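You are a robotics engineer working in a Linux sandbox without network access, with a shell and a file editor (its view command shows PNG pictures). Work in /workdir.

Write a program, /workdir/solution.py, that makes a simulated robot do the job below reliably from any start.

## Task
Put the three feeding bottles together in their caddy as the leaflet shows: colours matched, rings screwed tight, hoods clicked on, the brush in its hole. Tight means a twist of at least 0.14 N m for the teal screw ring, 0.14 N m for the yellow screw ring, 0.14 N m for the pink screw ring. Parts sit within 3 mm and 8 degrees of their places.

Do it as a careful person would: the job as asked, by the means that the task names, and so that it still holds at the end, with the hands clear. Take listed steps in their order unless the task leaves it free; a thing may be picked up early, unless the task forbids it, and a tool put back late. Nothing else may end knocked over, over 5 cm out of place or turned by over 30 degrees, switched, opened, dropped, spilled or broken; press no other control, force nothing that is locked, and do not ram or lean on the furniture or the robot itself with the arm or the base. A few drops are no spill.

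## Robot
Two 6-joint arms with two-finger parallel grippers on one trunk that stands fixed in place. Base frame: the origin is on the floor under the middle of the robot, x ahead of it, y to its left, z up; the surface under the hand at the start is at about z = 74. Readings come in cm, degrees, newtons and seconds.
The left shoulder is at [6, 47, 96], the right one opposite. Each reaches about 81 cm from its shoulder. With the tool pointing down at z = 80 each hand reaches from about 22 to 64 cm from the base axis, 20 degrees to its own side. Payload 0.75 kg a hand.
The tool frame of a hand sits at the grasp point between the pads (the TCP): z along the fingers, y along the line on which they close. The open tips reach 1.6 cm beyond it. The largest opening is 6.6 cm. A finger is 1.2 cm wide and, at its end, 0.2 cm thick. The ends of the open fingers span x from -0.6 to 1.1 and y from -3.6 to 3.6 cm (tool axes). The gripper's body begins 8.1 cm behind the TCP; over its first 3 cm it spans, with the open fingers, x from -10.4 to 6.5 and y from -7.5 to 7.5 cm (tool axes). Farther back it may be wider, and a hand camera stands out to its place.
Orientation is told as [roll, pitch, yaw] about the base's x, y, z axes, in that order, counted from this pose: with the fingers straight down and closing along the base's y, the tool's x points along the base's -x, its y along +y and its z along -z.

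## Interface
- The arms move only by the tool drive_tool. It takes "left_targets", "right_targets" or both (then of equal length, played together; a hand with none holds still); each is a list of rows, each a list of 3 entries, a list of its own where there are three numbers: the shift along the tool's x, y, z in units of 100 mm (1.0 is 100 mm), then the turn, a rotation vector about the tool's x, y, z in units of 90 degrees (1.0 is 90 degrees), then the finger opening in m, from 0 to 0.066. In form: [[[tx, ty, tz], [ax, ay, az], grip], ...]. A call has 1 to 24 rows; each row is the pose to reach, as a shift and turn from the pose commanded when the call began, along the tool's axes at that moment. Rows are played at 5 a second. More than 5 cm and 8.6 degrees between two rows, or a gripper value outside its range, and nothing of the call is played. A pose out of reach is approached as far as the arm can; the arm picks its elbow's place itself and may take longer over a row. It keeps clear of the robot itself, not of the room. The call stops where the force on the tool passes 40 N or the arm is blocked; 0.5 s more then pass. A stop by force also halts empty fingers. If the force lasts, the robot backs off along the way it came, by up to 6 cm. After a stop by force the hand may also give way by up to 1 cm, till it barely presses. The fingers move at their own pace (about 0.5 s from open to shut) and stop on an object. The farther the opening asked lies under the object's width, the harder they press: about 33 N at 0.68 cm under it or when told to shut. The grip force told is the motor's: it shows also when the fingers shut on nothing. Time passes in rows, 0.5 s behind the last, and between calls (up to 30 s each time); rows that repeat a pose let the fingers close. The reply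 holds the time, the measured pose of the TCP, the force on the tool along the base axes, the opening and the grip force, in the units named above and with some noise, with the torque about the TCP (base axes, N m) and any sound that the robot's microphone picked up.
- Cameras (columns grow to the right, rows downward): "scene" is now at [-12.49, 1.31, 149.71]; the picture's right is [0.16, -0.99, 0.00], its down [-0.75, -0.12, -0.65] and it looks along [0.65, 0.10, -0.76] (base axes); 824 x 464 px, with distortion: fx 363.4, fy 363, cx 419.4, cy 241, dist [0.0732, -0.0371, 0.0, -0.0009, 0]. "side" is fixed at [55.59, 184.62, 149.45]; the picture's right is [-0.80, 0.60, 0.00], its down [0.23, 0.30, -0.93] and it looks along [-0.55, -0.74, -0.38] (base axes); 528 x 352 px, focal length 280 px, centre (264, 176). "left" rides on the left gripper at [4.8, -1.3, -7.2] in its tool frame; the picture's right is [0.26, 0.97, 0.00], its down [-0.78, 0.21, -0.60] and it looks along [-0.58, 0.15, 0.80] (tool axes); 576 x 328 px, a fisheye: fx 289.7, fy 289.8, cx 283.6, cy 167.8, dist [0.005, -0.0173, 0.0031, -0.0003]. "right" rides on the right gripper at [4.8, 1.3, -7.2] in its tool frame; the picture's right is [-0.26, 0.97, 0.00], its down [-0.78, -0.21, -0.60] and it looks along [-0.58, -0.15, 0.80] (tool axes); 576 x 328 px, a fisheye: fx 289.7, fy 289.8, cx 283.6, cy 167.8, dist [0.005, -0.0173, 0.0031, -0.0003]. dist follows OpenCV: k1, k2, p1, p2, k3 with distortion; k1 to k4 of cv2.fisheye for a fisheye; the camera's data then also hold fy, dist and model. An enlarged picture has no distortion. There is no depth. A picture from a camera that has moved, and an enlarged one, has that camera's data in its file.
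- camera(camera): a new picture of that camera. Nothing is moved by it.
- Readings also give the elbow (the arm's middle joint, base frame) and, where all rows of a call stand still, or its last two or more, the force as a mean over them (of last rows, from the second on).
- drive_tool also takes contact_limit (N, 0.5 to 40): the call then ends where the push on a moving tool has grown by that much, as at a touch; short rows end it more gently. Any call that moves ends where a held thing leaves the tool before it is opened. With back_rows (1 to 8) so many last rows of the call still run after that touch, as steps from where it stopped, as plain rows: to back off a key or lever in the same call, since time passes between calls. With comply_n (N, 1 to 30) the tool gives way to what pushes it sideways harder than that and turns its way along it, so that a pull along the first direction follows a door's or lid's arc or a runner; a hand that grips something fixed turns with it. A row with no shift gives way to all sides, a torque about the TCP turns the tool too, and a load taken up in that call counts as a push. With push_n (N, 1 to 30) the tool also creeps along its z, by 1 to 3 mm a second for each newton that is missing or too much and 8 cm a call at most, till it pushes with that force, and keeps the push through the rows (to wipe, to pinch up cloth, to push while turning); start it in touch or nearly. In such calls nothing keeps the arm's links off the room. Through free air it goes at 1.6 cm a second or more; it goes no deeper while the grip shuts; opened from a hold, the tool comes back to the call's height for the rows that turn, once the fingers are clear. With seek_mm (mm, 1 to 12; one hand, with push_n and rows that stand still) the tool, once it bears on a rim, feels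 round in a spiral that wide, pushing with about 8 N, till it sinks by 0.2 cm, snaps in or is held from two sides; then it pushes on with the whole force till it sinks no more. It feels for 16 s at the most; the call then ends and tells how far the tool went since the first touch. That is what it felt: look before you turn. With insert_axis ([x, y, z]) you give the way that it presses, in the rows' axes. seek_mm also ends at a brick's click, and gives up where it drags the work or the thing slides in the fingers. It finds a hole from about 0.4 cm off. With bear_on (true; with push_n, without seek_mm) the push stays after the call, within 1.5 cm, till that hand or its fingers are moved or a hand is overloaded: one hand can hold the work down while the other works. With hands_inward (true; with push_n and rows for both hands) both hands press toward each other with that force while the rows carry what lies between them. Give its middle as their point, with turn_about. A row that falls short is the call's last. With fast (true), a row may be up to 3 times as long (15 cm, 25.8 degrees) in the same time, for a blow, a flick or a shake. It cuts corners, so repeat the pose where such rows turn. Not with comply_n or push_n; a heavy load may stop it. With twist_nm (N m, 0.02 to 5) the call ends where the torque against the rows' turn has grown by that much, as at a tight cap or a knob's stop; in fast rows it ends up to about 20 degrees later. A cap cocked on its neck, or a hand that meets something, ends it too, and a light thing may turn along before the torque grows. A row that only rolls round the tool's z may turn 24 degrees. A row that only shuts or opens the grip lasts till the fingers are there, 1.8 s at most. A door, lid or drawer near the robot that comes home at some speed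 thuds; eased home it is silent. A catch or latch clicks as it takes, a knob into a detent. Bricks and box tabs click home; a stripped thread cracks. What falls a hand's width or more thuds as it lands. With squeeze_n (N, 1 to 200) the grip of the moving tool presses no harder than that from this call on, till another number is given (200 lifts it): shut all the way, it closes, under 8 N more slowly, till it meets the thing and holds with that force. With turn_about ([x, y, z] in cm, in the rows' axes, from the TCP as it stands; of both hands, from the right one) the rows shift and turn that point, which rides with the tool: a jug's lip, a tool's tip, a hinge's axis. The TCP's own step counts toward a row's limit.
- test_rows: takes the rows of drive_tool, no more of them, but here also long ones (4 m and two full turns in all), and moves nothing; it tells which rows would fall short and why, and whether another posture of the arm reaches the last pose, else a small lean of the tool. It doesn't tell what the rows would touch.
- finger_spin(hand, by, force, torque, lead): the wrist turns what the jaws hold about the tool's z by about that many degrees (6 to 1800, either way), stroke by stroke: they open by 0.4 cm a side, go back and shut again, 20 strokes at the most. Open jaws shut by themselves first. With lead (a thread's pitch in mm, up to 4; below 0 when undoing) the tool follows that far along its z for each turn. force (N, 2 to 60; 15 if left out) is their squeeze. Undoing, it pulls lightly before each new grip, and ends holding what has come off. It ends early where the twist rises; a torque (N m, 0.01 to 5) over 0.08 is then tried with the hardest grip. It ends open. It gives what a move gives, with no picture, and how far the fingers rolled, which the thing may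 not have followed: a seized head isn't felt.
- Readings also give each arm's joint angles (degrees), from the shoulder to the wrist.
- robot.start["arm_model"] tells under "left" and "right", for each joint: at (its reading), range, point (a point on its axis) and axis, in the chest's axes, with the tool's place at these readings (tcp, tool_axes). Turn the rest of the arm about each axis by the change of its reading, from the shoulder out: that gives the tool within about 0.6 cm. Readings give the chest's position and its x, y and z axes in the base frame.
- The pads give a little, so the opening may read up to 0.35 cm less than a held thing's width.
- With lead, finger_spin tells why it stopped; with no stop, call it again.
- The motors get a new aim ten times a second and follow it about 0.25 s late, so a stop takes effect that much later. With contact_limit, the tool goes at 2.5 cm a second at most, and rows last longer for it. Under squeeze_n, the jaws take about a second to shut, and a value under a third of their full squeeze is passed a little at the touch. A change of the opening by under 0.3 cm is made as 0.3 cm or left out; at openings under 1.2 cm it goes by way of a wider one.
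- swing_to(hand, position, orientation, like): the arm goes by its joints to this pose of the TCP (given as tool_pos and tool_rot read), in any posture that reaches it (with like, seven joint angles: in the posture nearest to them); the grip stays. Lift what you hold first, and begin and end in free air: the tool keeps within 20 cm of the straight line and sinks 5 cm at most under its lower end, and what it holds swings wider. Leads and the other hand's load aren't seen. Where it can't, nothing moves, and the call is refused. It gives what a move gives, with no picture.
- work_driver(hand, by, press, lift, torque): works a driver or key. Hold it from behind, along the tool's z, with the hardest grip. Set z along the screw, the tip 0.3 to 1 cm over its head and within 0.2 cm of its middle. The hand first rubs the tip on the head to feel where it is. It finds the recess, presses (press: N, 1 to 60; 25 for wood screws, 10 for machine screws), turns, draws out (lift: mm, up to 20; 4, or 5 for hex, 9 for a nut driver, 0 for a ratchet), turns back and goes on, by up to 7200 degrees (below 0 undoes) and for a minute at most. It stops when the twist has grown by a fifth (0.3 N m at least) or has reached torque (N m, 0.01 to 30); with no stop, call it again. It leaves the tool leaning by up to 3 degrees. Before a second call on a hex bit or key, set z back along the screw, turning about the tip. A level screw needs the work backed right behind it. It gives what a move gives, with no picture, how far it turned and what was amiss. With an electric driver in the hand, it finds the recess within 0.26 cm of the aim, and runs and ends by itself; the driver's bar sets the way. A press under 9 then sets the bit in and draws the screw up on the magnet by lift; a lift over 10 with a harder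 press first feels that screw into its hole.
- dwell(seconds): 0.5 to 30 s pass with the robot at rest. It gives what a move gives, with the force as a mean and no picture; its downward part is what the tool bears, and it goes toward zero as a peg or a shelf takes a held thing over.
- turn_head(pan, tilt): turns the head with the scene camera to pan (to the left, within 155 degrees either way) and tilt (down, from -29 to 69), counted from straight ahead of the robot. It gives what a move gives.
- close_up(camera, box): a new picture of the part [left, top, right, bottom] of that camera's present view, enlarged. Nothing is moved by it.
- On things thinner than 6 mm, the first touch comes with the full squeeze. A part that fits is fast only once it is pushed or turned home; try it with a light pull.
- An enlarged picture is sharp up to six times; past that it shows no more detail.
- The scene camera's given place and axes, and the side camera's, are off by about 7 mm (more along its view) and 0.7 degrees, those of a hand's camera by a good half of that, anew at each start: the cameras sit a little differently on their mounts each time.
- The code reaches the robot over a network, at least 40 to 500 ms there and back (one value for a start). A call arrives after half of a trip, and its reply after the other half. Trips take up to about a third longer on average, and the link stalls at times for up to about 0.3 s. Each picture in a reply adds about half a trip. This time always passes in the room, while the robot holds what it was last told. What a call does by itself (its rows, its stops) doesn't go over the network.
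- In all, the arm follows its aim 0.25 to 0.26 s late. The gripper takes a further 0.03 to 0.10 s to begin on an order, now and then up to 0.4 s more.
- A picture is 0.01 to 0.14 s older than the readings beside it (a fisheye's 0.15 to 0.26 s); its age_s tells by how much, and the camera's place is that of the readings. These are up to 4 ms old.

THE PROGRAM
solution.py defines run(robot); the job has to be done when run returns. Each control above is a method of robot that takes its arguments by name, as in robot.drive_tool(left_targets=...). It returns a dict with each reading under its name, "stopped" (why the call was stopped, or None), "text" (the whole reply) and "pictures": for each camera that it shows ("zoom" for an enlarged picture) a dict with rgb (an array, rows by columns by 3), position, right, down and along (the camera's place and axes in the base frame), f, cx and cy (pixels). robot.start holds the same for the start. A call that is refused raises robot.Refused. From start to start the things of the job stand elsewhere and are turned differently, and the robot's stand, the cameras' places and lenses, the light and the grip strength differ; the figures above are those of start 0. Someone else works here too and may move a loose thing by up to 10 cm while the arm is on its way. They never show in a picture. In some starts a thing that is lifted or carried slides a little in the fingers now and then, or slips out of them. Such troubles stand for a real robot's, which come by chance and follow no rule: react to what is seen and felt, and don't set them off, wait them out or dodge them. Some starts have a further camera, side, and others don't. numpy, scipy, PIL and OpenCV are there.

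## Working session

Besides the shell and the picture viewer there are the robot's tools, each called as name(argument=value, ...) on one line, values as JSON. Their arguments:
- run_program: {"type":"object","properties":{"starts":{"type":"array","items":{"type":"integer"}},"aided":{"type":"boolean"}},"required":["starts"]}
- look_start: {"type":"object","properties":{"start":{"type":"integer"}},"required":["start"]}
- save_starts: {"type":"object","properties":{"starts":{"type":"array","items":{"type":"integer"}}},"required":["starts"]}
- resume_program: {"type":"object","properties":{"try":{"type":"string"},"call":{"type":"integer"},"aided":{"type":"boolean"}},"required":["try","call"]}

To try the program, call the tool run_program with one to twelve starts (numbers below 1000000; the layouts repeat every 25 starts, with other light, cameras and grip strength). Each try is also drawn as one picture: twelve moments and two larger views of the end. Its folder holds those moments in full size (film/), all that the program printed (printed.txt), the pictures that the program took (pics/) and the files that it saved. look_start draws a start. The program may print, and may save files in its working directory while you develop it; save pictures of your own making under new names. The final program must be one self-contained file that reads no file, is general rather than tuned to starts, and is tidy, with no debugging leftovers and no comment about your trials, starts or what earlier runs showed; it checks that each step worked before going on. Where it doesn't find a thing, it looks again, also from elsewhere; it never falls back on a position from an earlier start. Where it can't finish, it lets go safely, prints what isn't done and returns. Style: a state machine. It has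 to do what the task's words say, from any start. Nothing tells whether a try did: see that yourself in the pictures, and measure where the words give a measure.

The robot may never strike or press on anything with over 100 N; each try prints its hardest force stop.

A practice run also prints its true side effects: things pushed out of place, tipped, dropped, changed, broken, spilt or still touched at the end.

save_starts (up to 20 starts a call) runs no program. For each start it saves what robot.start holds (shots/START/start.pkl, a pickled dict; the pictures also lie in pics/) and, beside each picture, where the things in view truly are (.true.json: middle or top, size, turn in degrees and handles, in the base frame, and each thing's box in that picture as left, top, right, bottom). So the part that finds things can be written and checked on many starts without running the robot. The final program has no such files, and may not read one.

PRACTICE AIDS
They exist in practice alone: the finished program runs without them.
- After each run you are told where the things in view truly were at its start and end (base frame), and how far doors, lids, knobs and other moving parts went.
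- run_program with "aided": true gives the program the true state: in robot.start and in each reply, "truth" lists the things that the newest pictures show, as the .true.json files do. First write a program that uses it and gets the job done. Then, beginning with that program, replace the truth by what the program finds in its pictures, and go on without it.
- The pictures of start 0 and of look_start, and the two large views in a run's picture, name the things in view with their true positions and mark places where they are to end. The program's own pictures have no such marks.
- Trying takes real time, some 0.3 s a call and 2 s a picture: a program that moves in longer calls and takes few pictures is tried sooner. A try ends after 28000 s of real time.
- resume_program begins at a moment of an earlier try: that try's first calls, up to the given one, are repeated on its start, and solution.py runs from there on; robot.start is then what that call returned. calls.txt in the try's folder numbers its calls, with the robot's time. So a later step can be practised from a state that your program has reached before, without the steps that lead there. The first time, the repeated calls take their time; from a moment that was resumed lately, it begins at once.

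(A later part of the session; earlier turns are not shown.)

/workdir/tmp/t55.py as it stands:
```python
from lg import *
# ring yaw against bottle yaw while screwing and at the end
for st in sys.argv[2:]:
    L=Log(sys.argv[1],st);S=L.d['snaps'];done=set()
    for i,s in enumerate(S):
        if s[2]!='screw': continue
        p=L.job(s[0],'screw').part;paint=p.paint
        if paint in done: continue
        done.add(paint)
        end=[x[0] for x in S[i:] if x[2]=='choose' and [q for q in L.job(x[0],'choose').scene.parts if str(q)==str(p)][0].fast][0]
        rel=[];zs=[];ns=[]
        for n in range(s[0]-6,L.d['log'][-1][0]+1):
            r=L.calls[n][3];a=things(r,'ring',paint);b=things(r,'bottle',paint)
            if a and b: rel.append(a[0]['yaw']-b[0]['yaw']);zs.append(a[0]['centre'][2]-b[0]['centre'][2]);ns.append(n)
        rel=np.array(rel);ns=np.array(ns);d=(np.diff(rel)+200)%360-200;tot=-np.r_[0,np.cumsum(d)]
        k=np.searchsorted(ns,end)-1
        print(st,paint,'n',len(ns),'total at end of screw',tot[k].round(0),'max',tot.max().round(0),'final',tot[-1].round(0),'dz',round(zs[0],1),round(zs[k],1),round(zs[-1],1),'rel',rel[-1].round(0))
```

run_program(starts=[205,206,207,208,209,210,211,212,213,214,215,216], aided=true)

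```text
start 205: the program ran to its end; ended at 1986 s after 1057 calls; force stops 0; side effects: none; picture: runs/036_start205/film.png
truly, at the start (base frame, cm): teal feeding bottle middle [51.1, 18.9, 80.4], turned 141.0 degrees; vent tube middle [30.6, 1.2, 75.7], turned 100.0 degrees; bottle teat middle [40.9, -0.5, 77.0], turned -13.0 degrees; yellow feeding bottle middle [72.4, 35.6, 76.7], turned -67.0 degrees; vent tube middle [30.2, 22.7, 77.7], turned -34.0 degrees; bottle teat middle [46.1, -34.2, 77.0], turned 2.0 degrees; pink feeding bottle middle [42.4, 7.9, 80.4], turned 39.0 degrees; vent tube middle [58.3, 30.9, 75.8], turned -21.0 degrees; bottle teat middle [31.6, -26.5, 77.0], turned 134.0 degrees; teat brush middle [38.5, -18.0, 80.9], turned -90.0 degrees; teal screw ring middle [55.8, -26.5, 76.3], turned 47.0 degrees; teal teat hood middle [41.3, -44.7, 76.1], turned 114.0 degrees; yellow screw ring middle [38.6, -34.0, 76.3], turned 11.0 degrees; yellow teat hood middle [29.2, -11.4, 76.5], turned 68.0 degrees; pink screw ring middle [54.7, -45.0, 75.3], turned -63.0 degrees; pink teat hood middle [68.3, -36.9, 76.1], turned -90.0 degrees
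truly, at the end (base frame, cm): teal feeding bottle middle [53.3, 5.3, 81.1], turned -6.0 degrees; vent tube middle [53.5, -3.1, 84.0], turned 171.0 degrees; bottle teat middle [53.3, 5.3, 88.8], turned 121.0 degrees; yellow feeding bottle middle [53.5, -3.0, 81.1], turned -168.0 degrees; vent tube middle [53.3, 5.3, 84.0], turned -118.0 degrees; bottle teat middle [53.5, -11.6, 88.8], turned 74.0 degrees; pink feeding bottle middle [53.5, -11.6, 81.1], turned -127.0 degrees; vent tube middle [53.5, -11.6, 84.0], turned -105.0 degrees; bottle teat middle [53.5, -3.1, 88.8], turned -106.0 degrees; teat brush middle [53.5, -18.2, 81.6], turned 109.0 degrees; teal screw ring middle [53.3, 5.3, 86.7], turned 72.0 degrees; teal teat hood middle [53.3, 5.3, 89.4], turned 38.0 degrees; yellow screw ring middle [53.5, -3.0, 86.7], turned -135.0 degrees; yellow teat hood middle [53.5, -3.0, 89.4], turned -59.0 degrees; pink screw ring middle [53.5, -11.6, 86.7], turned 50.0 degrees; pink teat hood middle [53.5, -11.6, 89.4], turned -69.0 degrees
Setback: the left arm was stopped: stopped in row 3 (left hand): the held thing left the tool; the commanded pose is now the measured one
The teal ring has twice borne a twist of 0.18 N m or more.
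The yellow ring has twice borne a twist of 0.21 N m or more.
The pink ring has twice borne a twist of 0.20 N m or more.
The three bottles and the brush are in the caddy.
calls 1057 time 1986 cpu 162 views 184 rss 336

start 206: the program ran to its end; ended at 1996 s after 1145 calls; force stops 0; side effects: none; picture: runs/036_start206/film.png
truly, at the start (base frame, cm): teal feeding bottle middle [48.0, 31.0, 80.4], turned -90.0 degrees; vent tube middle [35.6, 18.6, 76.3], turned -121.0 degrees; bottle teat middle [34.0, 5.9, 77.0], turned 153.0 degrees; yellow feeding bottle middle [61.1, 30.1, 80.4], turned -45.0 degrees; vent tube middle [43.7, 7.3, 76.3], turned 100.0 degrees; bottle teat middle [43.0, 19.3, 77.0], turned -90.0 degrees; pink feeding bottle middle [55.6, 40.8, 79.4], turned -40.0 degrees; vent tube middle [62.8, 10.6, 76.3], turned 164.0 degrees; bottle teat middle [34.7, -2.8, 77.0], turned -180.0 degrees; teat brush middle [38.5, -13.0, 80.9], turned -90.0 degrees; teal screw ring middle [63.5, -17.0, 76.3], turned 87.0 degrees; teal teat hood middle [31.7, -36.0, 76.7], turned -67.0 degrees; yellow screw ring middle [30.6, -21.9, 76.1], turned 164.0 degrees; yellow teat hood middle [45.7, -39.3, 76.1], turned 21.0 degrees; pink screw ring middle [40.8, -22.6, 76.3], turned 101.0 degrees; pink teat hood middle [59.2, -24.8, 77.1], turned 67.0 degrees
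truly, at the end (base frame, cm): teal feeding bottle middle [53.6, 10.4, 81.1], turned -11.0 degrees; vent tube middle [53.5, 1.9, 84.0], turned -67.0 degrees; bottle teat middle [53.5, 1.9, 88.8], turned 3.0 degrees; yellow feeding bottle middle [53.5, 1.9, 81.1], turned 115.0 degrees; vent tube middle [53.6, 10.3, 84.0], turned -4.0 degrees; bottle teat middle [53.6, 10.3, 88.8], turned 96.0 degrees; pink feeding bottle middle [53.6, -6.5, 81.1], turned 55.0 degrees; vent tube middle [53.6, -6.5, 84.0], turned 22.0 degrees; bottle teat middle [53.6, -6.5, 88.8], turned 82.0 degrees; teat brush middle [53.5, -13.2, 81.6], turned 28.0 degrees; teal screw ring middle [53.6, 10.4, 86.7], turned 73.0 degrees; teal teat hood middle [53.6, 10.4, 89.4], turned 115.0 degrees; yellow screw ring middle [53.5, 1.9, 86.7], turned -154.0 degrees; yellow teat hood middle [53.5, 1.9, 89.4], turned -124.0 degrees; pink screw ring middle [53.6, -6.5, 86.7], turned -134.0 degrees; pink teat hood middle [53.6, -6.5, 89.4], turned 82.0 degrees
The teal ring has twice borne a twist of 0.21 N m or more.
The yellow ring has twice borne a twist of 0.21 N m or more.
The pink ring has twice borne a twist of 0.21 N m or more.
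Setback: there is no room for the right hand at the yellow hood
The three bottles and the brush are in the caddy.
calls 1145 time 1996 cpu 151 views 206 rss 270

start 207: the program ran to its end; ended at 1924 s after 1098 calls; force stops 0; side effects: none; picture: runs/036_start207/film.png
truly, at the start (base frame, cm): teal feeding bottle middle [53.3, 39.9, 79.4], turned 130.0 degrees; vent tube middle [37.8, 28.0, 76.3], turned 150.0 degrees; bottle teat middle [37.8, -5.1, 77.0], turned 152.0 degrees; yellow feeding bottle middle [67.4, 29.6, 79.4], turned -109.0 degrees; vent tube middle [32.1, 14.5, 76.3], turned 170.0 degrees; bottle teat middle [30.1, 3.4, 76.6], turned 48.0 degrees; pink feeding bottle middle [37.4, 45.1, 76.6], turned 175.0 degrees; vent tube middle [55.1, 20.8, 76.3], turned -148.0 degrees; bottle teat middle [47.2, -30.9, 77.0], turned 156.0 degrees; teat brush middle [38.5, -13.0, 80.9], turned -90.0 degrees; teal screw ring middle [60.2, -21.5, 76.3], turned -73.0 degrees; teal teat hood middle [38.9, -41.2, 76.1], turned -178.0 degrees; yellow screw ring middle [33.6, -29.5, 76.3], turned -154.0 degrees; yellow teat hood middle [47.2, -41.9, 76.1], turned 105.0 degrees; pink screw ring middle [32.6, -15.5, 76.3], turned 75.0 degrees; pink teat hood middle [61.7, -34.1, 77.1], turned -10.0 degrees
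truly, at the end (base frame, cm): teal feeding bottle middle [53.6, 10.3, 81.1], turned 164.0 degrees; vent tube middle [53.6, 2.0, 84.0], turned -56.0 degrees; bottle teat middle [53.6, 10.3, 88.8], turned 112.0 degrees; yellow feeding bottle middle [53.6, 2.0, 81.1], turned 122.0 degrees; vent tube middle [53.6, 10.3, 84.0], turned 51.0 degrees; bottle teat middle [53.6, 2.0, 88.8], turned 100.0 degrees; pink feeding bottle middle [53.6, -6.6, 81.1], turned 29.0 degrees; vent tube middle [53.6, -6.6, 84.0], turned 4.0 degrees; bottle teat middle [53.6, -6.6, 88.8], turned -42.0 degrees; teat brush middle [53.6, -13.2, 81.6], turned 32.0 degrees; teal screw ring middle [53.6, 10.3, 86.7], turned -97.0 degrees; teal teat hood middle [53.6, 10.3, 89.4], turned 156.0 degrees; yellow screw ring middle [53.6, 2.0, 86.7], turned -61.0 degrees; yellow teat hood middle [53.6, 2.0, 89.4], turned -62.0 degrees; pink screw ring middle [53.6, -6.6, 86.7], turned 83.0 degrees; pink teat hood middle [53.6, -6.6, 89.4], turned 13.0 degrees
Setback: the left arm was stopped: stopped in row 2 (left hand): the held thing left the tool; the commanded pose is now the measured one
The teal ring has twice borne a twist of 0.21 N m or more.
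The yellow ring has twice borne a twist of 0.21 N m or more.
The pink ring has twice borne a twist of 0.21 N m or more.
The three bottles and the brush are in the caddy.
calls 1098 time 1924 cpu 129 views 194 rss 270

start 208: the program ran to its end; ended at 1895 s after 1081 calls; force stops 0; side effects: none; picture: runs/036_start208/film.png
truly, at the start (base frame, cm): teal feeding bottle middle [42.6, 38.2, 79.4], turned 54.0 degrees; vent tube middle [30.4, 12.0, 75.7], turned 126.0 degrees; bottle teat middle [41.8, 23.9, 77.0], turned -50.0 degrees; yellow feeding bottle middle [71.7, 25.6, 76.6], turned -90.0 degrees; vent tube middle [44.1, 0.4, 76.3], turned 175.0 degrees; bottle teat middle [44.1, -9.6, 77.0], turned 53.0 degrees; pink feeding bottle middle [33.1, 35.2, 80.4], turned 87.0 degrees; vent tube middle [66.1, 33.3, 77.7], turned 154.0 degrees; bottle teat middle [43.9, 9.3, 77.0], turned 71.0 degrees; teat brush middle [38.5, -13.0, 80.9], turned -90.0 degrees; teal screw ring middle [57.4, -22.7, 76.3], turned -11.0 degrees; teal teat hood middle [30.3, -26.2, 76.8], turned -71.0 degrees; yellow screw ring middle [30.6, 1.8, 76.1], turned -38.0 degrees; yellow teat hood middle [43.9, -32.9, 77.1], turned -5.0 degrees; pink screw ring middle [31.6, -34.2, 76.3], turned -86.0 degrees; pink teat hood middle [67.0, -28.5, 76.6], turned 3.0 degrees
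truly, at the end (base frame, cm): teal feeding bottle middle [53.4, 10.3, 81.1], turned 32.0 degrees; vent tube middle [53.4, 10.3, 84.0], turned -81.0 degrees; bottle teat middle [53.3, 2.0, 88.8], turned -11.0 degrees; yellow feeding bottle middle [53.3, 1.9, 81.1], turned -81.0 degrees; vent tube middle [53.3, 2.0, 84.0], turned 54.0 degrees; bottle teat middle [53.5, -6.5, 88.8], turned 159.0 degrees; pink feeding bottle middle [53.5, -6.5, 81.1], turned 167.0 degrees; vent tube middle [53.5, -6.6, 84.0], turned -81.0 degrees; bottle teat middle [53.4, 10.3, 88.8], turned -77.0 degrees; teat brush middle [53.5, -13.2, 81.6], turned 131.0 degrees; teal screw ring middle [53.4, 10.3, 86.7], turned -113.0 degrees; teal teat hood middle [53.4, 10.3, 89.4], turned 175.0 degrees; yellow screw ring middle [53.3, 1.9, 86.7], turned 45.0 degrees; yellow teat hood middle [53.3, 1.9, 89.4], turned -138.0 degrees; pink screw ring middle [53.5, -6.5, 86.7], turned -62.0 degrees; pink teat hood middle [53.5, -6.5, 89.4], turned 25.0 degrees
The teal ring has twice borne a twist of 0.19 N m or more.
The yellow ring has twice borne a twist of 0.21 N m or more.
The pink ring has twice borne a twist of 0.21 N m or more.
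The three bottles and the brush are in the caddy.
calls 1081 time 1895 cpu 151 views 195 rss 312

start 209: the program ran to its end; ended at 2407 s after 1104 calls; force stops 0; side effects: none; picture: runs/036_start209/film.png
truly, at the start (base frame, cm): teal feeding bottle middle [49.2, 38.5, 79.4], turned 180.0 degrees; vent tube middle [40.2, 4.0, 76.3], turned 165.0 degrees; bottle teat middle [43.2, 11.9, 77.0], turned 3.0 degrees; yellow feeding bottle middle [62.0, 24.5, 80.4], turned -161.0 degrees; vent tube middle [43.7, 30.4, 76.3], turned 131.0 degrees; bottle teat middle [30.2, 25.1, 76.6], turned -90.0 degrees; pink feeding bottle middle [34.6, 43.5, 76.6], turned -3.0 degrees; vent tube middle [68.1, 32.8, 77.7], turned -98.0 degrees; bottle teat middle [43.8, -2.5, 77.0], turned -42.0 degrees; teat brush middle [38.5, -13.0, 80.9], turned -90.0 degrees; teal screw ring middle [62.7, -6.9, 76.3], turned 135.0 degrees; teal teat hood middle [51.7, -34.5, 77.1], turned -126.0 degrees; yellow screw ring middle [34.4, -40.1, 75.3], turned -102.0 degrees; yellow teat hood middle [43.0, -41.2, 76.1], turned 147.0 degrees; pink screw ring middle [35.9, -6.9, 76.3], turned -166.0 degrees; pink teat hood middle [63.1, -34.6, 77.1], turned -88.0 degrees
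truly, at the end (base frame, cm): teal feeding bottle middle [53.4, 10.3, 81.1], turned -102.0 degrees; vent tube middle [53.5, 2.0, 84.0], turned -70.0 degrees; bottle teat middle [53.5, 10.3, 88.8], turned -83.0 degrees; yellow feeding bottle middle [53.5, 1.9, 81.1], turned -48.0 degrees; vent tube middle [53.5, -6.5, 84.0], turned -71.0 degrees; bottle teat middle [53.5, 2.0, 88.8], turned -144.0 degrees; pink feeding bottle middle [53.5, -6.6, 81.1], turned 132.0 degrees; vent tube middle [53.4, 10.3, 84.0], turned 144.0 degrees; bottle teat middle [53.5, -6.5, 88.8], turned -172.0 degrees; teat brush middle [53.5, -13.2, 81.6], turned 33.0 degrees; teal screw ring middle [53.4, 10.3, 86.7], turned -59.0 degrees; teal teat hood middle [53.4, 10.3, 89.4], turned 158.0 degrees; yellow screw ring middle [53.5, 1.9, 86.7], turned -146.0 degrees; yellow teat hood middle [53.5, 1.9, 89.4], turned -21.0 degrees; pink screw ring middle [53.5, -6.6, 86.7], turned -159.0 degrees; pink teat hood middle [53.5, -6.6, 89.4], turned -61.0 degrees
Setback: the purple vent is not in the hand
The teal ring has twice borne a twist of 0.21 N m or more.
The yellow ring has twice borne a twist of 0.19 N m or more.
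The pink ring has twice borne a twist of 0.21 N m or more.
The three bottles and the brush are in the caddy.
calls 1104 time 2407 cpu 148 views 200 rss 292

start 210: the program ran to its end; ended at 2229 s after 1176 calls; force stops 0; side effects: none; picture: runs/036_start210/film.png
truly, at the start (base frame, cm): teal feeding bottle middle [43.2, 19.9, 80.4], turned -44.0 degrees; vent tube middle [33.1, -5.7, 75.7], turned -86.0 degrees; bottle teat middle [44.1, -9.6, 77.0], turned -9.0 degrees; yellow feeding bottle middle [58.2, 45.0, 76.7], turned -4.0 degrees; vent tube middle [48.9, 38.1, 77.7], turned -46.0 degrees; bottle teat middle [38.8, -26.0, 77.0], turned -171.0 degrees; pink feeding bottle middle [32.9, 33.1, 80.4], turned 115.0 degrees; vent tube middle [62.0, -1.1, 76.3], turned 35.0 degrees; bottle teat middle [30.0, 13.6, 76.6], turned 16.0 degrees; teat brush middle [38.5, -13.0, 80.9], turned -90.0 degrees; teal screw ring middle [66.3, -33.0, 75.9], turned -135.0 degrees; teal teat hood middle [45.0, -40.4, 76.1], turned -5.0 degrees; yellow screw ring middle [35.2, -39.8, 75.3], turned 32.0 degrees; yellow teat hood middle [29.3, -22.5, 76.6], turned -44.0 degrees; pink screw ring middle [55.3, -40.2, 75.3], turned -151.0 degrees; pink teat hood middle [57.3, -28.2, 77.1], turned 6.0 degrees
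truly, at the end (base frame, cm): teal feeding bottle middle [53.6, 10.5, 81.1], turned 34.0 degrees; vent tube middle [53.3, 2.0, 84.0], turned -34.0 degrees; bottle teat middle [53.6, -6.6, 88.8], turned 63.0 degrees; yellow feeding bottle middle [53.4, 1.9, 81.1], turned 100.0 degrees; vent tube middle [53.6, 10.5, 84.0], turned -127.0 degrees; bottle teat middle [53.3, 2.0, 88.8], turned -142.0 degrees; pink feeding bottle middle [53.6, -6.6, 81.1], turned 124.0 degrees; vent tube middle [53.6, -6.5, 84.0], turned -94.0 degrees; bottle teat middle [53.6, 10.5, 88.8], turned 114.0 degrees; teat brush middle [53.5, -13.2, 81.6], turned 28.0 degrees; teal screw ring middle [53.6, 10.5, 86.7], turned 129.0 degrees; teal teat hood middle [53.6, 10.5, 89.4], turned -89.0 degrees; yellow screw ring middle [53.4, 1.9, 86.7], turned 59.0 degrees; yellow teat hood middle [53.4, 1.9, 89.4], turned -180.0 degrees; pink screw ring middle [53.6, -6.6, 86.7], turned -139.0 degrees; pink teat hood middle [53.6, -6.6, 89.4], turned 19.0 degrees
Setback: the purple vent sits askew in the hand
Setback: the purple vent is not where it was
Setback: there is no room for the left hand at the yellow bottle
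Setback: the tan teat is not in the hand
The teal ring has twice borne a twist of 0.21 N m or more.
The yellow ring has twice borne a twist of 0.21 N m or more.
The pink ring has twice borne a twist of 0.19 N m or more.
Setback: the teal hood is not where it was
The three bottles and the brush are in the caddy.
calls 1176 time 2229 cpu 226 views 214 rss 270

start 211: the program ran to its end; ended at 2019 s after 1188 calls; force stops 0; side effects: none; picture: runs/036_start211/film.png
truly, at the start (base frame, cm): teal feeding bottle middle [53.7, 44.8, 76.7], turned -175.0 degrees; vent tube middle [35.8, 28.6, 77.7], turned 83.0 degrees; bottle teat middle [43.1, 31.7, 77.0], turned -141.0 degrees; yellow feeding bottle middle [67.3, 28.2, 80.4], turned 88.0 degrees; vent tube middle [46.5, 12.8, 76.3], turned -169.0 degrees; bottle teat middle [54.2, -19.2, 77.0], turned -6.0 degrees; pink feeding bottle middle [44.9, 40.6, 79.4], turned -49.0 degrees; vent tube middle [68.1, 14.6, 76.3], turned -25.0 degrees; bottle teat middle [47.2, -1.3, 77.0], turned 5.0 degrees; teat brush middle [43.5, -13.0, 80.9], turned -90.0 degrees; teal screw ring middle [72.2, -34.8, 75.3], turned -167.0 degrees; teal teat hood middle [45.8, -30.5, 77.1], turned 115.0 degrees; yellow screw ring middle [50.2, -39.2, 75.3], turned 18.0 degrees; yellow teat hood middle [36.0, -37.1, 76.6], turned 158.0 degrees; pink screw ring middle [37.4, -14.4, 76.3], turned -150.0 degrees; pink teat hood middle [68.8, -19.0, 77.1], turned 87.0 degrees
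truly, at the end (base frame, cm): teal feeding bottle middle [58.7, 10.3, 81.1], turned -140.0 degrees; vent tube middle [58.7, 10.3, 84.0], turned 82.0 degrees; bottle teat middle [58.7, 10.3, 88.8], turned -147.0 degrees; yellow feeding bottle middle [58.7, 1.8, 81.1], turned 53.0 degrees; vent tube middle [58.7, -6.6, 84.0], turned -47.0 degrees; bottle teat middle [58.6, -6.6, 88.8], turned -140.0 degrees; pink feeding bottle middle [58.6, -6.6, 81.1], turned 1.0 degrees; vent tube middle [58.7, 1.7, 84.0], turned -51.0 degrees; bottle teat middle [58.8, 1.8, 88.8], turned -56.0 degrees; teat brush middle [58.6, -13.2, 81.6], turned 13.0 degrees; teal screw ring middle [58.7, 10.3, 86.7], turned 102.0 degrees; teal teat hood middle [58.7, 10.3, 89.4], turned -51.0 degrees; yellow screw ring middle [58.7, 1.8, 86.7], turned -139.0 degrees; yellow teat hood middle [58.7, 1.8, 89.4], turned -25.0 degrees; pink screw ring middle [58.6, -6.6, 86.7], turned -102.0 degrees; pink teat hood middle [58.6, -6.6, 89.4], turned 103.0 degrees
Setback: there is no room for the left hand at the teal bottle
The teal ring has twice borne a twist of 0.21 N m or more.
The yellow ring has twice borne a twist of 0.21 N m or more.
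The pink ring has twice borne a twist of 0.21 N m or more.
The three bottles and the brush are in the caddy.
calls 1188 time 2019 cpu 173 views 212 rss 270

start 212: the program ran to its end; ended at 2288 s after 1137 calls; force stops 0; side effects: none; picture: runs/036_start212/film.png
truly, at the start (base frame, cm): teal feeding bottle middle [50.4, 28.9, 80.4], turned 25.0 degrees; vent tube middle [35.2, 35.9, 77.7], turned 74.0 degrees; bottle teat middle [42.4, 13.8, 77.0], turned -94.0 degrees; yellow feeding bottle middle [61.9, 26.1, 80.4], turned 72.0 degrees; vent tube middle [34.1, 19.6, 76.3], turned 52.0 degrees; bottle teat middle [30.0, 2.5, 76.6], turned -67.0 degrees; pink feeding bottle middle [37.9, 3.7, 80.4], turned 92.0 degrees; vent tube middle [64.5, 4.3, 75.8], turned -98.0 degrees; bottle teat middle [37.5, 29.8, 77.0], turned 86.0 degrees; teat brush middle [38.5, -13.0, 80.9], turned -90.0 degrees; teal screw ring middle [62.7, -24.2, 76.3], turned -117.0 degrees; teal teat hood middle [41.9, -41.6, 76.1], turned 98.0 degrees; yellow screw ring middle [37.9, -18.5, 76.3], turned 167.0 degrees; yellow teat hood middle [39.7, -33.8, 77.1], turned 159.0 degrees; pink screw ring middle [56.7, -39.6, 75.3], turned 59.0 degrees; pink teat hood middle [67.6, -32.2, 76.1], turned 80.0 degrees
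truly, at the end (base frame, cm): teal feeding bottle middle [53.5, 10.4, 81.1], turned -54.0 degrees; vent tube middle [53.4, 10.4, 84.0], turned -32.0 degrees; bottle teat middle [53.5, 10.4, 88.8], turned -33.0 degrees; yellow feeding bottle middle [53.6, 1.9, 81.1], turned -35.0 degrees; vent tube middle [53.6, 2.0, 84.0], turned 29.0 degrees; bottle teat middle [53.6, 2.0, 88.8], turned 23.0 degrees; pink feeding bottle middle [53.5, -6.6, 81.1], turned -59.0 degrees; vent tube middle [53.5, -6.6, 84.0], turned -83.0 degrees; bottle teat middle [53.5, -6.7, 88.8], turned 88.0 degrees; teat brush middle [53.4, -13.3, 81.6], turned 29.0 degrees; teal screw ring middle [53.5, 10.4, 86.7], turned -10.0 degrees; teal teat hood middle [53.5, 10.4, 89.4], turned 89.0 degrees; yellow screw ring middle [53.6, 1.9, 86.7], turned 20.0 degrees; yellow teat hood middle [53.6, 1.9, 89.4], turned 34.0 degrees; pink screw ring middle [53.5, -6.6, 86.7], turned 83.0 degrees; pink teat hood middle [53.5, -6.6, 89.4], turned 101.0 degrees
Setback: the left arm was stopped: stopped in row 4 (left hand): the held thing left the tool; the commanded pose is now the measured one
The teal ring has twice borne a twist of 0.17 N m or more.
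The yellow ring has twice borne a twist of 0.21 N m or more.
The pink ring has twice borne a twist of 0.21 N m or more.
The three bottles and the brush are in the caddy.
calls 1137 time 2288 cpu 129 views 196 rss 269

start 213: the program ran to its end; ended at 1992 s after 1141 calls; force stops 0; side effects: none; picture: runs/036_start213/film.png
truly, at the start (base frame, cm): teal feeding bottle middle [48.3, 30.4, 79.4], turned 96.0 degrees; vent tube middle [35.7, 26.9, 77.7], turned -104.0 degrees; bottle teat middle [48.2, 10.0, 77.0], turned 1.0 degrees; yellow feeding bottle middle [64.0, 25.1, 80.4], turned 160.0 degrees; vent tube middle [36.3, 3.7, 75.7], turned -149.0 degrees; bottle teat middle [46.9, -7.7, 77.0], turned -146.0 degrees; pink feeding bottle middle [45.6, 18.6, 80.4], turned 104.0 degrees; vent tube middle [63.4, 14.7, 76.3], turned 77.0 degrees; bottle teat middle [36.6, -8.8, 77.0], turned 43.0 degrees; teat brush middle [43.5, -23.0, 80.9], turned -90.0 degrees; teal screw ring middle [68.9, -42.7, 76.3], turned 34.0 degrees; teal teat hood middle [35.4, -17.2, 76.8], turned -113.0 degrees; yellow screw ring middle [42.9, -36.1, 76.3], turned 56.0 degrees; yellow teat hood middle [39.3, -49.0, 76.6], turned -100.0 degrees; pink screw ring middle [52.3, -39.3, 76.3], turned -113.0 degrees; pink teat hood middle [67.5, -23.5, 77.1], turned -139.0 degrees
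truly, at the end (base frame, cm): teal feeding bottle middle [58.5, 0.4, 81.1], turned -127.0 degrees; vent tube middle [58.5, 0.4, 84.0], turned 96.0 degrees; bottle teat middle [58.5, 0.4, 88.8], turned -31.0 degrees; yellow feeding bottle middle [58.5, -8.2, 81.1], turned 76.0 degrees; vent tube middle [58.5, -8.1, 84.0], turned -23.0 degrees; bottle teat middle [58.6, -8.1, 88.8], turned 159.0 degrees; pink feeding bottle middle [58.5, -16.6, 81.1], turned -126.0 degrees; vent tube middle [58.6, -16.5, 84.0], turned 34.0 degrees; bottle teat middle [58.6, -16.5, 88.8], turned -49.0 degrees; teat brush middle [58.4, -23.3, 81.6], turned 50.0 degrees; teal screw ring middle [58.5, 0.4, 86.7], turned 4.0 degrees; teal teat hood middle [58.5, 0.4, 89.4], turned 74.0 degrees; yellow screw ring middle [58.5, -8.2, 86.7], turned -120.0 degrees; yellow teat hood middle [58.5, -8.2, 89.4], turned 50.0 degrees; pink screw ring middle [58.5, -16.6, 86.7], turned 57.0 degrees; pink teat hood middle [58.5, -16.6, 89.4], turned 8.0 degrees
The teal ring has twice borne a twist of 0.21 N m or more.
The yellow ring has twice borne a twist of 0.21 N m or more.
The pink ring has twice borne a twist of 0.21 N m or more.
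Setback: the pink hood is not where it was
The three bottles and the brush are in the caddy.
calls 1141 time 1992 cpu 171 views 207 rss 287

start 214: the program ran to its end; ended at 2485 s after 1360 calls; force stops 0; side effects: none; picture: runs/036_start214/film.png
truly, at the start (base frame, cm): teal feeding bottle middle [48.3, 48.6, 79.4], turned -76.0 degrees; vent tube middle [43.8, 24.1, 76.3], turned 165.0 degrees; bottle teat middle [30.3, 30.3, 76.6], turned 151.0 degrees; yellow feeding bottle middle [71.9, 39.7, 76.7], turned -91.0 degrees; vent tube middle [30.2, 23.2, 77.7], turned 28.0 degrees; bottle teat middle [49.7, 38.4, 77.0], turned 95.0 degrees; pink feeding bottle middle [33.8, 39.3, 80.4], turned -25.0 degrees; vent tube middle [60.8, 29.9, 76.3], turned 142.0 degrees; bottle teat middle [29.8, -0.8, 76.5], turned 106.0 degrees; teat brush middle [38.5, -3.0, 80.9], turned -90.0 degrees; teal screw ring middle [59.5, -18.9, 76.3], turned -158.0 degrees; teal teat hood middle [56.0, -30.1, 76.1], turned 169.0 degrees; yellow screw ring middle [32.0, -19.3, 76.3], turned 180.0 degrees; yellow teat hood middle [43.2, -14.1, 77.1], turned 86.0 degrees; pink screw ring middle [45.6, -31.9, 75.3], turned 16.0 degrees; pink teat hood middle [68.1, -17.4, 76.1], turned -151.0 degrees
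truly, at the end (base frame, cm): teal feeding bottle middle [53.4, 20.4, 81.1], turned -41.0 degrees; vent tube middle [53.5, 11.8, 84.0], turned -60.0 degrees; bottle teat middle [53.5, 11.8, 88.8], turned 120.0 degrees; yellow feeding bottle middle [53.5, 11.8, 81.1], turned 100.0 degrees; vent tube middle [53.4, 20.4, 84.0], turned 100.0 degrees; bottle teat middle [53.5, 20.4, 88.8], turned 151.0 degrees; pink feeding bottle middle [53.5, 3.5, 81.1], turned -29.0 degrees; vent tube middle [53.5, 3.5, 84.0], turned 36.0 degrees; bottle teat middle [53.5, 3.5, 88.8], turned 65.0 degrees; teat brush middle [53.4, -3.3, 81.6], turned -103.0 degrees; teal screw ring middle [53.4, 20.4, 86.7], turned -144.0 degrees; teal teat hood middle [53.4, 20.4, 89.4], turned -151.0 degrees; yellow screw ring middle [53.5, 11.8, 86.7], turned 114.0 degrees; yellow teat hood middle [53.5, 11.8, 89.4], turned 99.0 degrees; pink screw ring middle [53.5, 3.5, 86.7], turned 75.0 degrees; pink teat hood middle [53.5, 3.5, 89.4], turned -120.0 degrees
Setback: the left arm was stopped: stopped in row 7 (left hand): the held thing left the tool; the commanded pose is now the measured one
Setback: the tan teat does not go into its place
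Setback: the tan teat is not in the hand
Setback: the tan teat is not in the hand
The teal ring has twice borne a twist of 0.21 N m or more.
The yellow ring has twice borne a twist of 0.21 N m or more.
The pink ring has twice borne a twist of 0.19 N m or more.
The three bottles and the brush are in the caddy.
calls 1360 time 2485 cpu 206 views 255 rss 304

start 215: the program ran to its end; ended at 1955 s after 1123 calls; force stops 0; side effects: none; picture: runs/036_start215/film.png
truly, at the start (base frame, cm): teal feeding bottle middle [31.9, 33.8, 80.4], turned 157.0 degrees; vent tube middle [41.3, 21.7, 76.3], turned -35.0 degrees; bottle teat middle [33.3, 22.8, 77.0], turned -116.0 degrees; yellow feeding bottle middle [58.7, 26.9, 80.4], turned 82.0 degrees; vent tube middle [42.2, 37.9, 77.7], turned -46.0 degrees; bottle teat middle [47.4, -25.4, 77.0], turned 166.0 degrees; pink feeding bottle middle [39.8, 9.5, 80.4], turned 38.0 degrees; vent tube middle [67.5, 30.2, 77.7], turned 111.0 degrees; bottle teat middle [29.8, -2.5, 76.5], turned -15.0 degrees; teat brush middle [38.5, -13.0, 80.9], turned -90.0 degrees; teal screw ring middle [62.7, -5.4, 76.3], turned 43.0 degrees; teal teat hood middle [35.5, -36.3, 77.1], turned -57.0 degrees; yellow screw ring middle [39.7, -4.6, 76.3], turned 43.0 degrees; yellow teat hood middle [37.3, -25.1, 77.1], turned 0.0 degrees; pink screw ring middle [30.6, -14.1, 76.1], turned -93.0 degrees; pink teat hood middle [59.3, -35.7, 77.1], turned -54.0 degrees
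truly, at the end (base frame, cm): teal feeding bottle middle [53.4, 10.5, 81.1], turned -102.0 degrees; vent tube middle [53.6, -6.6, 84.0], turned -155.0 degrees; bottle teat middle [53.4, 10.6, 88.8], turned 10.0 degrees; yellow feeding bottle middle [53.5, 2.0, 81.1], turned 107.0 degrees; vent tube middle [53.4, 10.5, 84.0], turned 98.0 degrees; bottle teat middle [53.5, 1.9, 88.8], turned 105.0 degrees; pink feeding bottle middle [53.5, -6.5, 81.1], turned -138.0 degrees; vent tube middle [53.5, 1.9, 84.0], turned 128.0 degrees; bottle teat middle [53.6, -6.6, 88.8], turned 40.0 degrees; teat brush middle [53.5, -13.2, 81.6], turned 24.0 degrees; teal screw ring middle [53.4, 10.5, 86.7], turned -4.0 degrees; teal teat hood middle [53.4, 10.5, 89.4], turned -163.0 degrees; yellow screw ring middle [53.5, 2.0, 86.7], turned 87.0 degrees; yellow teat hood middle [53.5, 2.0, 89.4], turned -148.0 degrees; pink screw ring middle [53.5, -6.5, 86.7], turned -139.0 degrees; pink teat hood middle [53.5, -6.5, 89.4], turned -28.0 degrees
Setback: there is no room for the left hand at the tan teat
Setback: the tan teat is not in the hand
The teal ring has twice borne a twist of 0.21 N m or more.
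The yellow ring has twice borne a twist of 0.15 N m or more.
The pink ring has twice borne a twist of 0.20 N m or more.
The three bottles and the brush are in the caddy.
calls 1123 time 1954 cpu 154 views 199 rss 270

start 216: the program ran to its end; ended at 2371 s after 1197 calls; force stops 0; side effects: none; picture: runs/036_start216/film.png
truly, at the start (base frame, cm): teal feeding bottle middle [58.3, 44.6, 76.6], turned 177.0 degrees; vent tube middle [41.8, 15.3, 76.3], turned 177.0 degrees; bottle teat middle [31.9, 1.3, 77.0], turned 28.0 degrees; yellow feeding bottle middle [73.8, 33.1, 76.6], turned 94.0 degrees; vent tube middle [42.8, 37.8, 77.7], turned -41.0 degrees; bottle teat middle [38.9, -24.0, 77.0], turned 118.0 degrees; pink feeding bottle middle [34.5, 9.8, 80.4], turned 36.0 degrees; vent tube middle [56.6, 24.2, 76.3], turned -179.0 degrees; bottle teat middle [33.9, 18.9, 77.0], turned 41.0 degrees; teat brush middle [38.5, -13.0, 80.9], turned -90.0 degrees; teal screw ring middle [67.6, -27.2, 75.3], turned -163.0 degrees; teal teat hood middle [38.4, -38.4, 76.7], turned 128.0 degrees; yellow screw ring middle [31.9, -9.8, 76.3], turned 66.0 degrees; yellow teat hood middle [52.3, -33.0, 77.1], turned 135.0 degrees; pink screw ring middle [45.8, -20.4, 76.3], turned 80.0 degrees; pink teat hood middle [65.1, -37.1, 76.6], turned -171.0 degrees
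truly, at the end (base frame, cm): teal feeding bottle middle [53.5, 10.5, 81.1], turned 30.0 degrees; vent tube middle [53.5, 2.0, 84.0], turned -94.0 degrees; bottle teat middle [53.5, 2.0, 88.8], turned -131.0 degrees; yellow feeding bottle middle [53.5, 2.0, 81.1], turned -35.0 degrees; vent tube middle [53.4, 10.5, 84.0], turned -17.0 degrees; pink feeding bottle middle [53.5, -6.6, 81.1], turned -152.0 degrees; vent tube middle [53.6, -6.6, 84.0], turned -152.0 degrees; bottle teat middle [53.5, 10.5, 88.8], turned 136.0 degrees; teat brush middle [53.5, -13.1, 81.6], turned 32.0 degrees; teal screw ring middle [53.5, 10.5, 86.7], turned 88.0 degrees; teal teat hood middle [53.5, 10.5, 89.4], turned -54.0 degrees; yellow screw ring middle [53.5, 2.0, 86.7], turned -78.0 degrees; yellow teat hood middle [53.5, 2.0, 89.4], turned 36.0 degrees; pink screw ring middle [53.5, -6.6, 86.7], turned -180.0 degrees; pink teat hood middle [53.5, -6.6, 89.4], turned -89.0 degrees
Setback: there is no room for the left hand at the purple vent
Setback: the purple vent is not where it was
Setback: the right arm was stopped: stopped in row 1 (right hand): the held thing left the tool; the commanded pose is now the measured one
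Setback: the teal ring is not where it was
The teal ring has twice borne a twist of 0.21 N m or more.
The yellow ring has twice borne a twist of 0.21 N m or more.
The pink ring has twice borne a twist of 0.21 N m or more.
The three bottles and the brush are in the caddy.
calls 1197 time 2371 cpu 155 views 213 rss 298
```

```bash
cd /workdir/tmp; export OMP_NUM_THREADS=1 OPENBLAS_NUM_THREADS=1; python3 t55.py 36 205 206 207 208 209 210 211 212 213 214 215 216 | awk '{printf "%s %s %s/%s; ", $1,$2,$12,$14} END{print ""}'; for s in 206 209 210 211 215 216; do echo "== $s"; grep -v -e 'line up' -e 'other way' -e STATE ../runs/036_start$s/notes.txt | grep -B4 -A1 SETBACK | cut -c1-150 | grep -v 'in place?'; done
```

```text
205 teal 721.0/721.0; 205 yellow 720.0/720.0; 205 pink 720.0/720.0; 206 teal 720.0/720.0; 206 yellow 720.0/720.0; 206 pink 720.0/720.0; 207 teal 720.0/719.0; 207 yellow 718.0/717.0; 207 pink 721.0/721.0; 208 teal 720.0/719.0; 208 yellow 720.0/720.0; 208 pink 720.0/719.0; 209 teal 721.0/721.0; 209 yellow 720.0/720.0; 209 pink 720.0/719.0; 210 teal 721.0/720.0; 210 yellow 721.0/720.0; 210 pink 718.0/718.0; 211 teal 720.0/720.0; 211 yellow 721.0/721.0; 211 pink 721.0/720.0; 212 teal 720.0/720.0; 212 yellow 720.0/720.0; 212 pink 721.0/720.0; 213 teal 720.0/720.0; 213 yellow 720.0/720.0; 213 pink 720.0/719.0; 214 teal 721.0/720.0; 214 yellow 720.0/719.0; 214 pink 721.0/720.0; 215 teal 720.0/720.0; 215 yellow 721.0/721.0; 215 pink 720.0/720.0; 216 teal 720.0/720.0; 216 yellow 721.0/721.0; 216 pink 720.0/720.0; 
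== 206
[997 1746s] follow yellow hood [ 46.99 -38.78  74.36] [-0.04 -0.24  0.97] moved [-0.14  1.15  0.48] share 0.45 cover 0.92 sight 1.00
[1000 1749s] follow yellow hood [ 47.   -38.76  74.36] [-0.04 -0.25  0.97] moved [-0.01 -0.   -0.01] share 0.43 cover 0.89 sight 1.00
[1006 1756s] gripped 5.01 of 5.1 [0.26 0.06 0.13]
[1009 1758s] in hand [0.75 0.09 2.55] [-0.36 -0.09 -0.93] moved [-0.33  0.09  0.27] 14.8 share 0.79 gap 5.01
[1009 1758s] SETBACK there is no room for the right hand at the yellow hood
[1016 1770s] follow yellow hood [ 37.86 -30.    75.06] [-0.01  0.01  1.  ] moved [ 0.   -0.06 -0.1 ] share 0.83 cover 0.97 sight 1.00
== 209
[370 832s] follow purple vent [40.76 27.95 75.51] [0.7  0.67 0.25] moved [-0.05 -0.02  0.09] share 0.83 cover 0.96 sight 1.00
[373 836s] follow purple vent [40.77 27.95 75.49] [0.7  0.67 0.25] moved [ 0.02 -0.   -0.01] share 0.81 cover 0.97 sight 1.00
[379 847s] gripped 1.96 of 2.1 [-0.06 -0.    0.01]
[382 850s] in hand [ 3.21 -0.07  8.59] [-0.71  0.05 -0.71] moved [-2.27 -0.07  2.4 ] 2.9 share 0.87 gap 0.0
[382 850s] SETBACK the purple vent is not in the hand
[392 874s] search purple vent True [44.09 31.07 76.36] lost []
== 210
[154 326s] follow purple vent [59.93  1.16 75.48] [ 0.59 -0.77  0.25] moved [-0.12  0.03  0.05] share 0.84 cover 0.95 sight 0.99
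[157 329s] follow purple vent [59.89  1.16 75.52] [ 0.6  -0.77  0.24] moved [-0.02  0.    0.02] share 0.84 cover 0.96 sight 1.00
[162 336s] gripped 3.76 of 4.0 [0.05 0.03 0.  ]
[165 338s] in hand [6.34 0.51 2.5 ] [-0.97 -0.09 -0.22] moved [-0.11  0.51  0.3 ] 5.4 share 0.24 gap 3.76
[165 338s] SETBACK the purple vent sits askew in the hand
[173 358s] follow purple vent [ 48.33 -27.    75.55] [-0.29 -0.92  0.26] moved [ 0.27 -0.01  0.05] share 0.18 cover 0.51 sight 1.00
[173 358s] SETBACK the purple vent is not where it was
[182 376s] search purple vent True [ 47.83 -30.61  76.42] lost []
--
[216 440s] peck -0.2 miss 0 lag 0.25 [ 0.1  -0.11  0.25] [-2.1, 2.3, 7.5]
[220 446s] move yellow bottle left 45 0 5.4 hole 1 [53.77  1.24 75.7 ]
[223 453s] follow yellow bottle [58.39 39.13 76.56] [ 0.09  0.99 -0.04] moved [ 0.06  0.07 -0.3 ] share 0.79 cover 0.96 sight 1.00
[223 453s] SETBACK there is no room for the left hand at the yellow bottle
[232 470s] search yellow bottle True [58.53 41.35 76.82] lost []
--
[477 936s] follow tan teat [30.85 13.24 74.72] [-0.34  0.01  0.94] moved [-0.03 -0.02 -0.02] share 0.75 cover 0.94 sight 1.00
[480 940s] follow tan teat [30.86 13.25 74.72] [-0.35  0.01  0.94] moved [-0.01  0.   -0.  ] share 0.77 cover 0.99 sight 1.00
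[484 946s] gripped 2.72 of 2.96 [-0.08  0.11 -0.05]
[487 949s] in hand [ 0.93 -0.15  5.3 ] [-0.37  0.01 -0.93] moved [-0.11 -0.15  3.03] 3.3 share 0.57 gap 2.75
[487 949s] SETBACK the tan teat is not in the hand
[496 970s] search tan teat True [30.11 13.47 76.76] lost []
--
[986 1868s] move teal hood right 55 0 5.1 hole 0 [53.6   9.86 87.45]
[991 1885s] follow teal hood [ 44.79 -41.04  74.16] [-0.    0.05  1.  ] moved [ 0.06 -0.12 -0.06] share 0.77 cover 0.96 sight 1.00
[994 1890s] follow teal hood [ 44.83 -41.02  74.17] [-0.02  0.04  1.  ] moved [0.   0.01 0.01] share 0.59 cover 0.81 sight 1.00
[997 1893s] follow teal hood [ 44.77 -41.06  74.12] [-0.01  0.05  1.  ] moved [-0.04 -0.01 -0.05] share 0.52 cover 0.55 sight 1.00
[997 1893s] SETBACK the teal hood is not where it was
[1007 1916s] search teal hood True [ 44.73 -40.85  76.33] lost []
== 211
[170 318s] in hand [ 3.64 -0.04  1.8 ] [-0.98  0.   -0.19] moved [ 0.05 -0.03 -0.18] 6.5 share 0.70 gap 0.67
[175 326s] follow purple vent [41.62 20.02 75.44] [-0.53 -0.81  0.25] moved [-0.17  0.1  -0.26] share 0.88 cover 0.98 sight 1.00
[175 326s] move teal bottle left 45 0 5.4 hole 0 [58.76 10.59 75.81]
[179 335s] follow teal bottle [54.07 39.77 76.58] [-0.08  1.   -0.04] moved [ 0.11  0.06 -0.28] share 0.83 cover 0.97 sight 1.00
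[179 335s] SETBACK there is no room for the left hand at the teal bottle
[188 351s] search teal bottle True [53.82 42.09 76.7 ] lost []
== 215
[428 759s] in hand [0.73 0.03 2.31] [-0.16 -0.02 -0.99] moved [-0.27  0.02  0.1 ] 17.6 share 0.78 gap 2.66
[431 763s] in hand [0.74 0.06 2.31] [-0.16 -0.03 -0.99] moved [0.   0.03 0.  ] 0.5 share 0.82 gap 2.66
[433 767s] peck 0.3 miss 0 lag 0.55 [0.   0.02 0.85] [4.9, -3.8, -1.6]
[436 770s] in hand [0.7  0.05 2.32] [-0.13 -0.03 -0.99] moved [-0.03 -0.    0.01] 1.7 share 0.79 gap 2.66
[436 770s] SETBACK there is no room for the left hand at the tan teat
[445 786s] follow tan teat [43.17 29.95 74.99] [-0. -0.  1.] moved [ 0.03 -0.05 -0.15] share 0.97 cover 1.00 sight 1.00
--
[452 800s] follow tan teat [43.05 29.95 75.17] [0. 0. 1.] moved [0.1  0.25 0.15] share 0.84 cover 1.00 sight 1.00
[455 803s] follow tan teat [43.06 29.96 75.17] [-0.  0.  1.] moved [ 0.  0. -0.] share 0.85 cover 0.99 sight 1.00
[460 810s] gripped 2.73 of 2.96 [ 0.21 -0.   -0.01]
[463 812s] in hand [ 2.76 -0.02  2.11] [-0.71  0.   -0.7 ] moved [ 2.01 -0.02 -0.3 ] 21.0 share 0.13 gap 2.75
[463 812s] SETBACK the tan teat is not in the hand
[472 832s] search tan teat True [43.46 29.91 77.16] lost []
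== 216
[360 734s] gripped 1.95 of 2.1 [ 0.24 -0.15  0.06]
[363 737s] in hand [ 5.51 -0.04  6.32] [-0.71  0.   -0.71] moved [ 0.15 -0.04  0.12] 0.2 share 0.77 gap 1.95
[367 749s] caddy? 128 [0.16 0.08 0.16]
[370 754s] in hand [3.79 0.85 7.6 ] [-0.46 -0.12 -0.88] moved [-1.72  0.88  1.28] 18.9 share 0.85 gap 1.99
[370 754s] SETBACK there is no room for the left hand at the purple vent
[379 777s] follow purple vent [39.79 28.09 75.59] [0.86 0.46 0.21] moved [0.   0.17 0.05] share 0.14 cover 0.39 sight 1.00
[379 777s] SETBACK the purple vent is not where it was
[389 798s] search purple vent True [42.2  30.48 76.4 ] lost []
--
[511 1028s] follow tan teat [ 38.8  -24.28  75.08] [-0.  0.  1.] moved [ 0.07 -0.03  0.01] share 0.91 cover 0.99 sight 1.00
[514 1034s] follow tan teat [ 38.78 -24.28  75.1 ] [-0.    0.01  1.  ] moved [-0.02  0.02  0.02] share 0.86 cover 0.96 sight 1.00
[517 1038s] follow tan teat [ 38.77 -24.28  75.1 ] [-0.    0.01  1.  ] moved [-0.01  0.    0.  ] share 0.85 cover 0.96 sight 1.00
[522 1045s] gripped 2.73 of 2.96 [ 0.12 -0.12  0.06]
[524 1048s] SETBACK the right arm was stopped: stopped in row 1 (right hand): the held thing left the tool; the commanded pose is now the measured one
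[534 1068s] search tan teat True [ 39.15 -24.17  77.09] lost []
--
[596 1184s] follow teal ring [39.66 -0.54 75.07] [-0.01 -0.01  1.  ] moved [ 0.01 -0.05 -0.05] share 0.93 cover 0.98 sight 0.87
[596 1184s] move teal ring left 25 0 5.16 hole 0 [53.66 10.02 85.95]
[602 1201s] follow teal ring [39.71 -0.53 75.04] [-0.01  0.    1.  ] moved [ 0.04  0.02 -0.02] share 0.90 cover 1.00 sight 0.88
[605 1207s] follow teal ring [39.7  -0.53 75.04] [-0.01 -0.    1.  ] moved [-0. -0. -0.] share 0.91 cover 0.00 sight 0.99
[605 1207s] SETBACK the teal ring is not where it was
[614 1224s] search teal ring True [38.12  7.81 76.56] lost []
```

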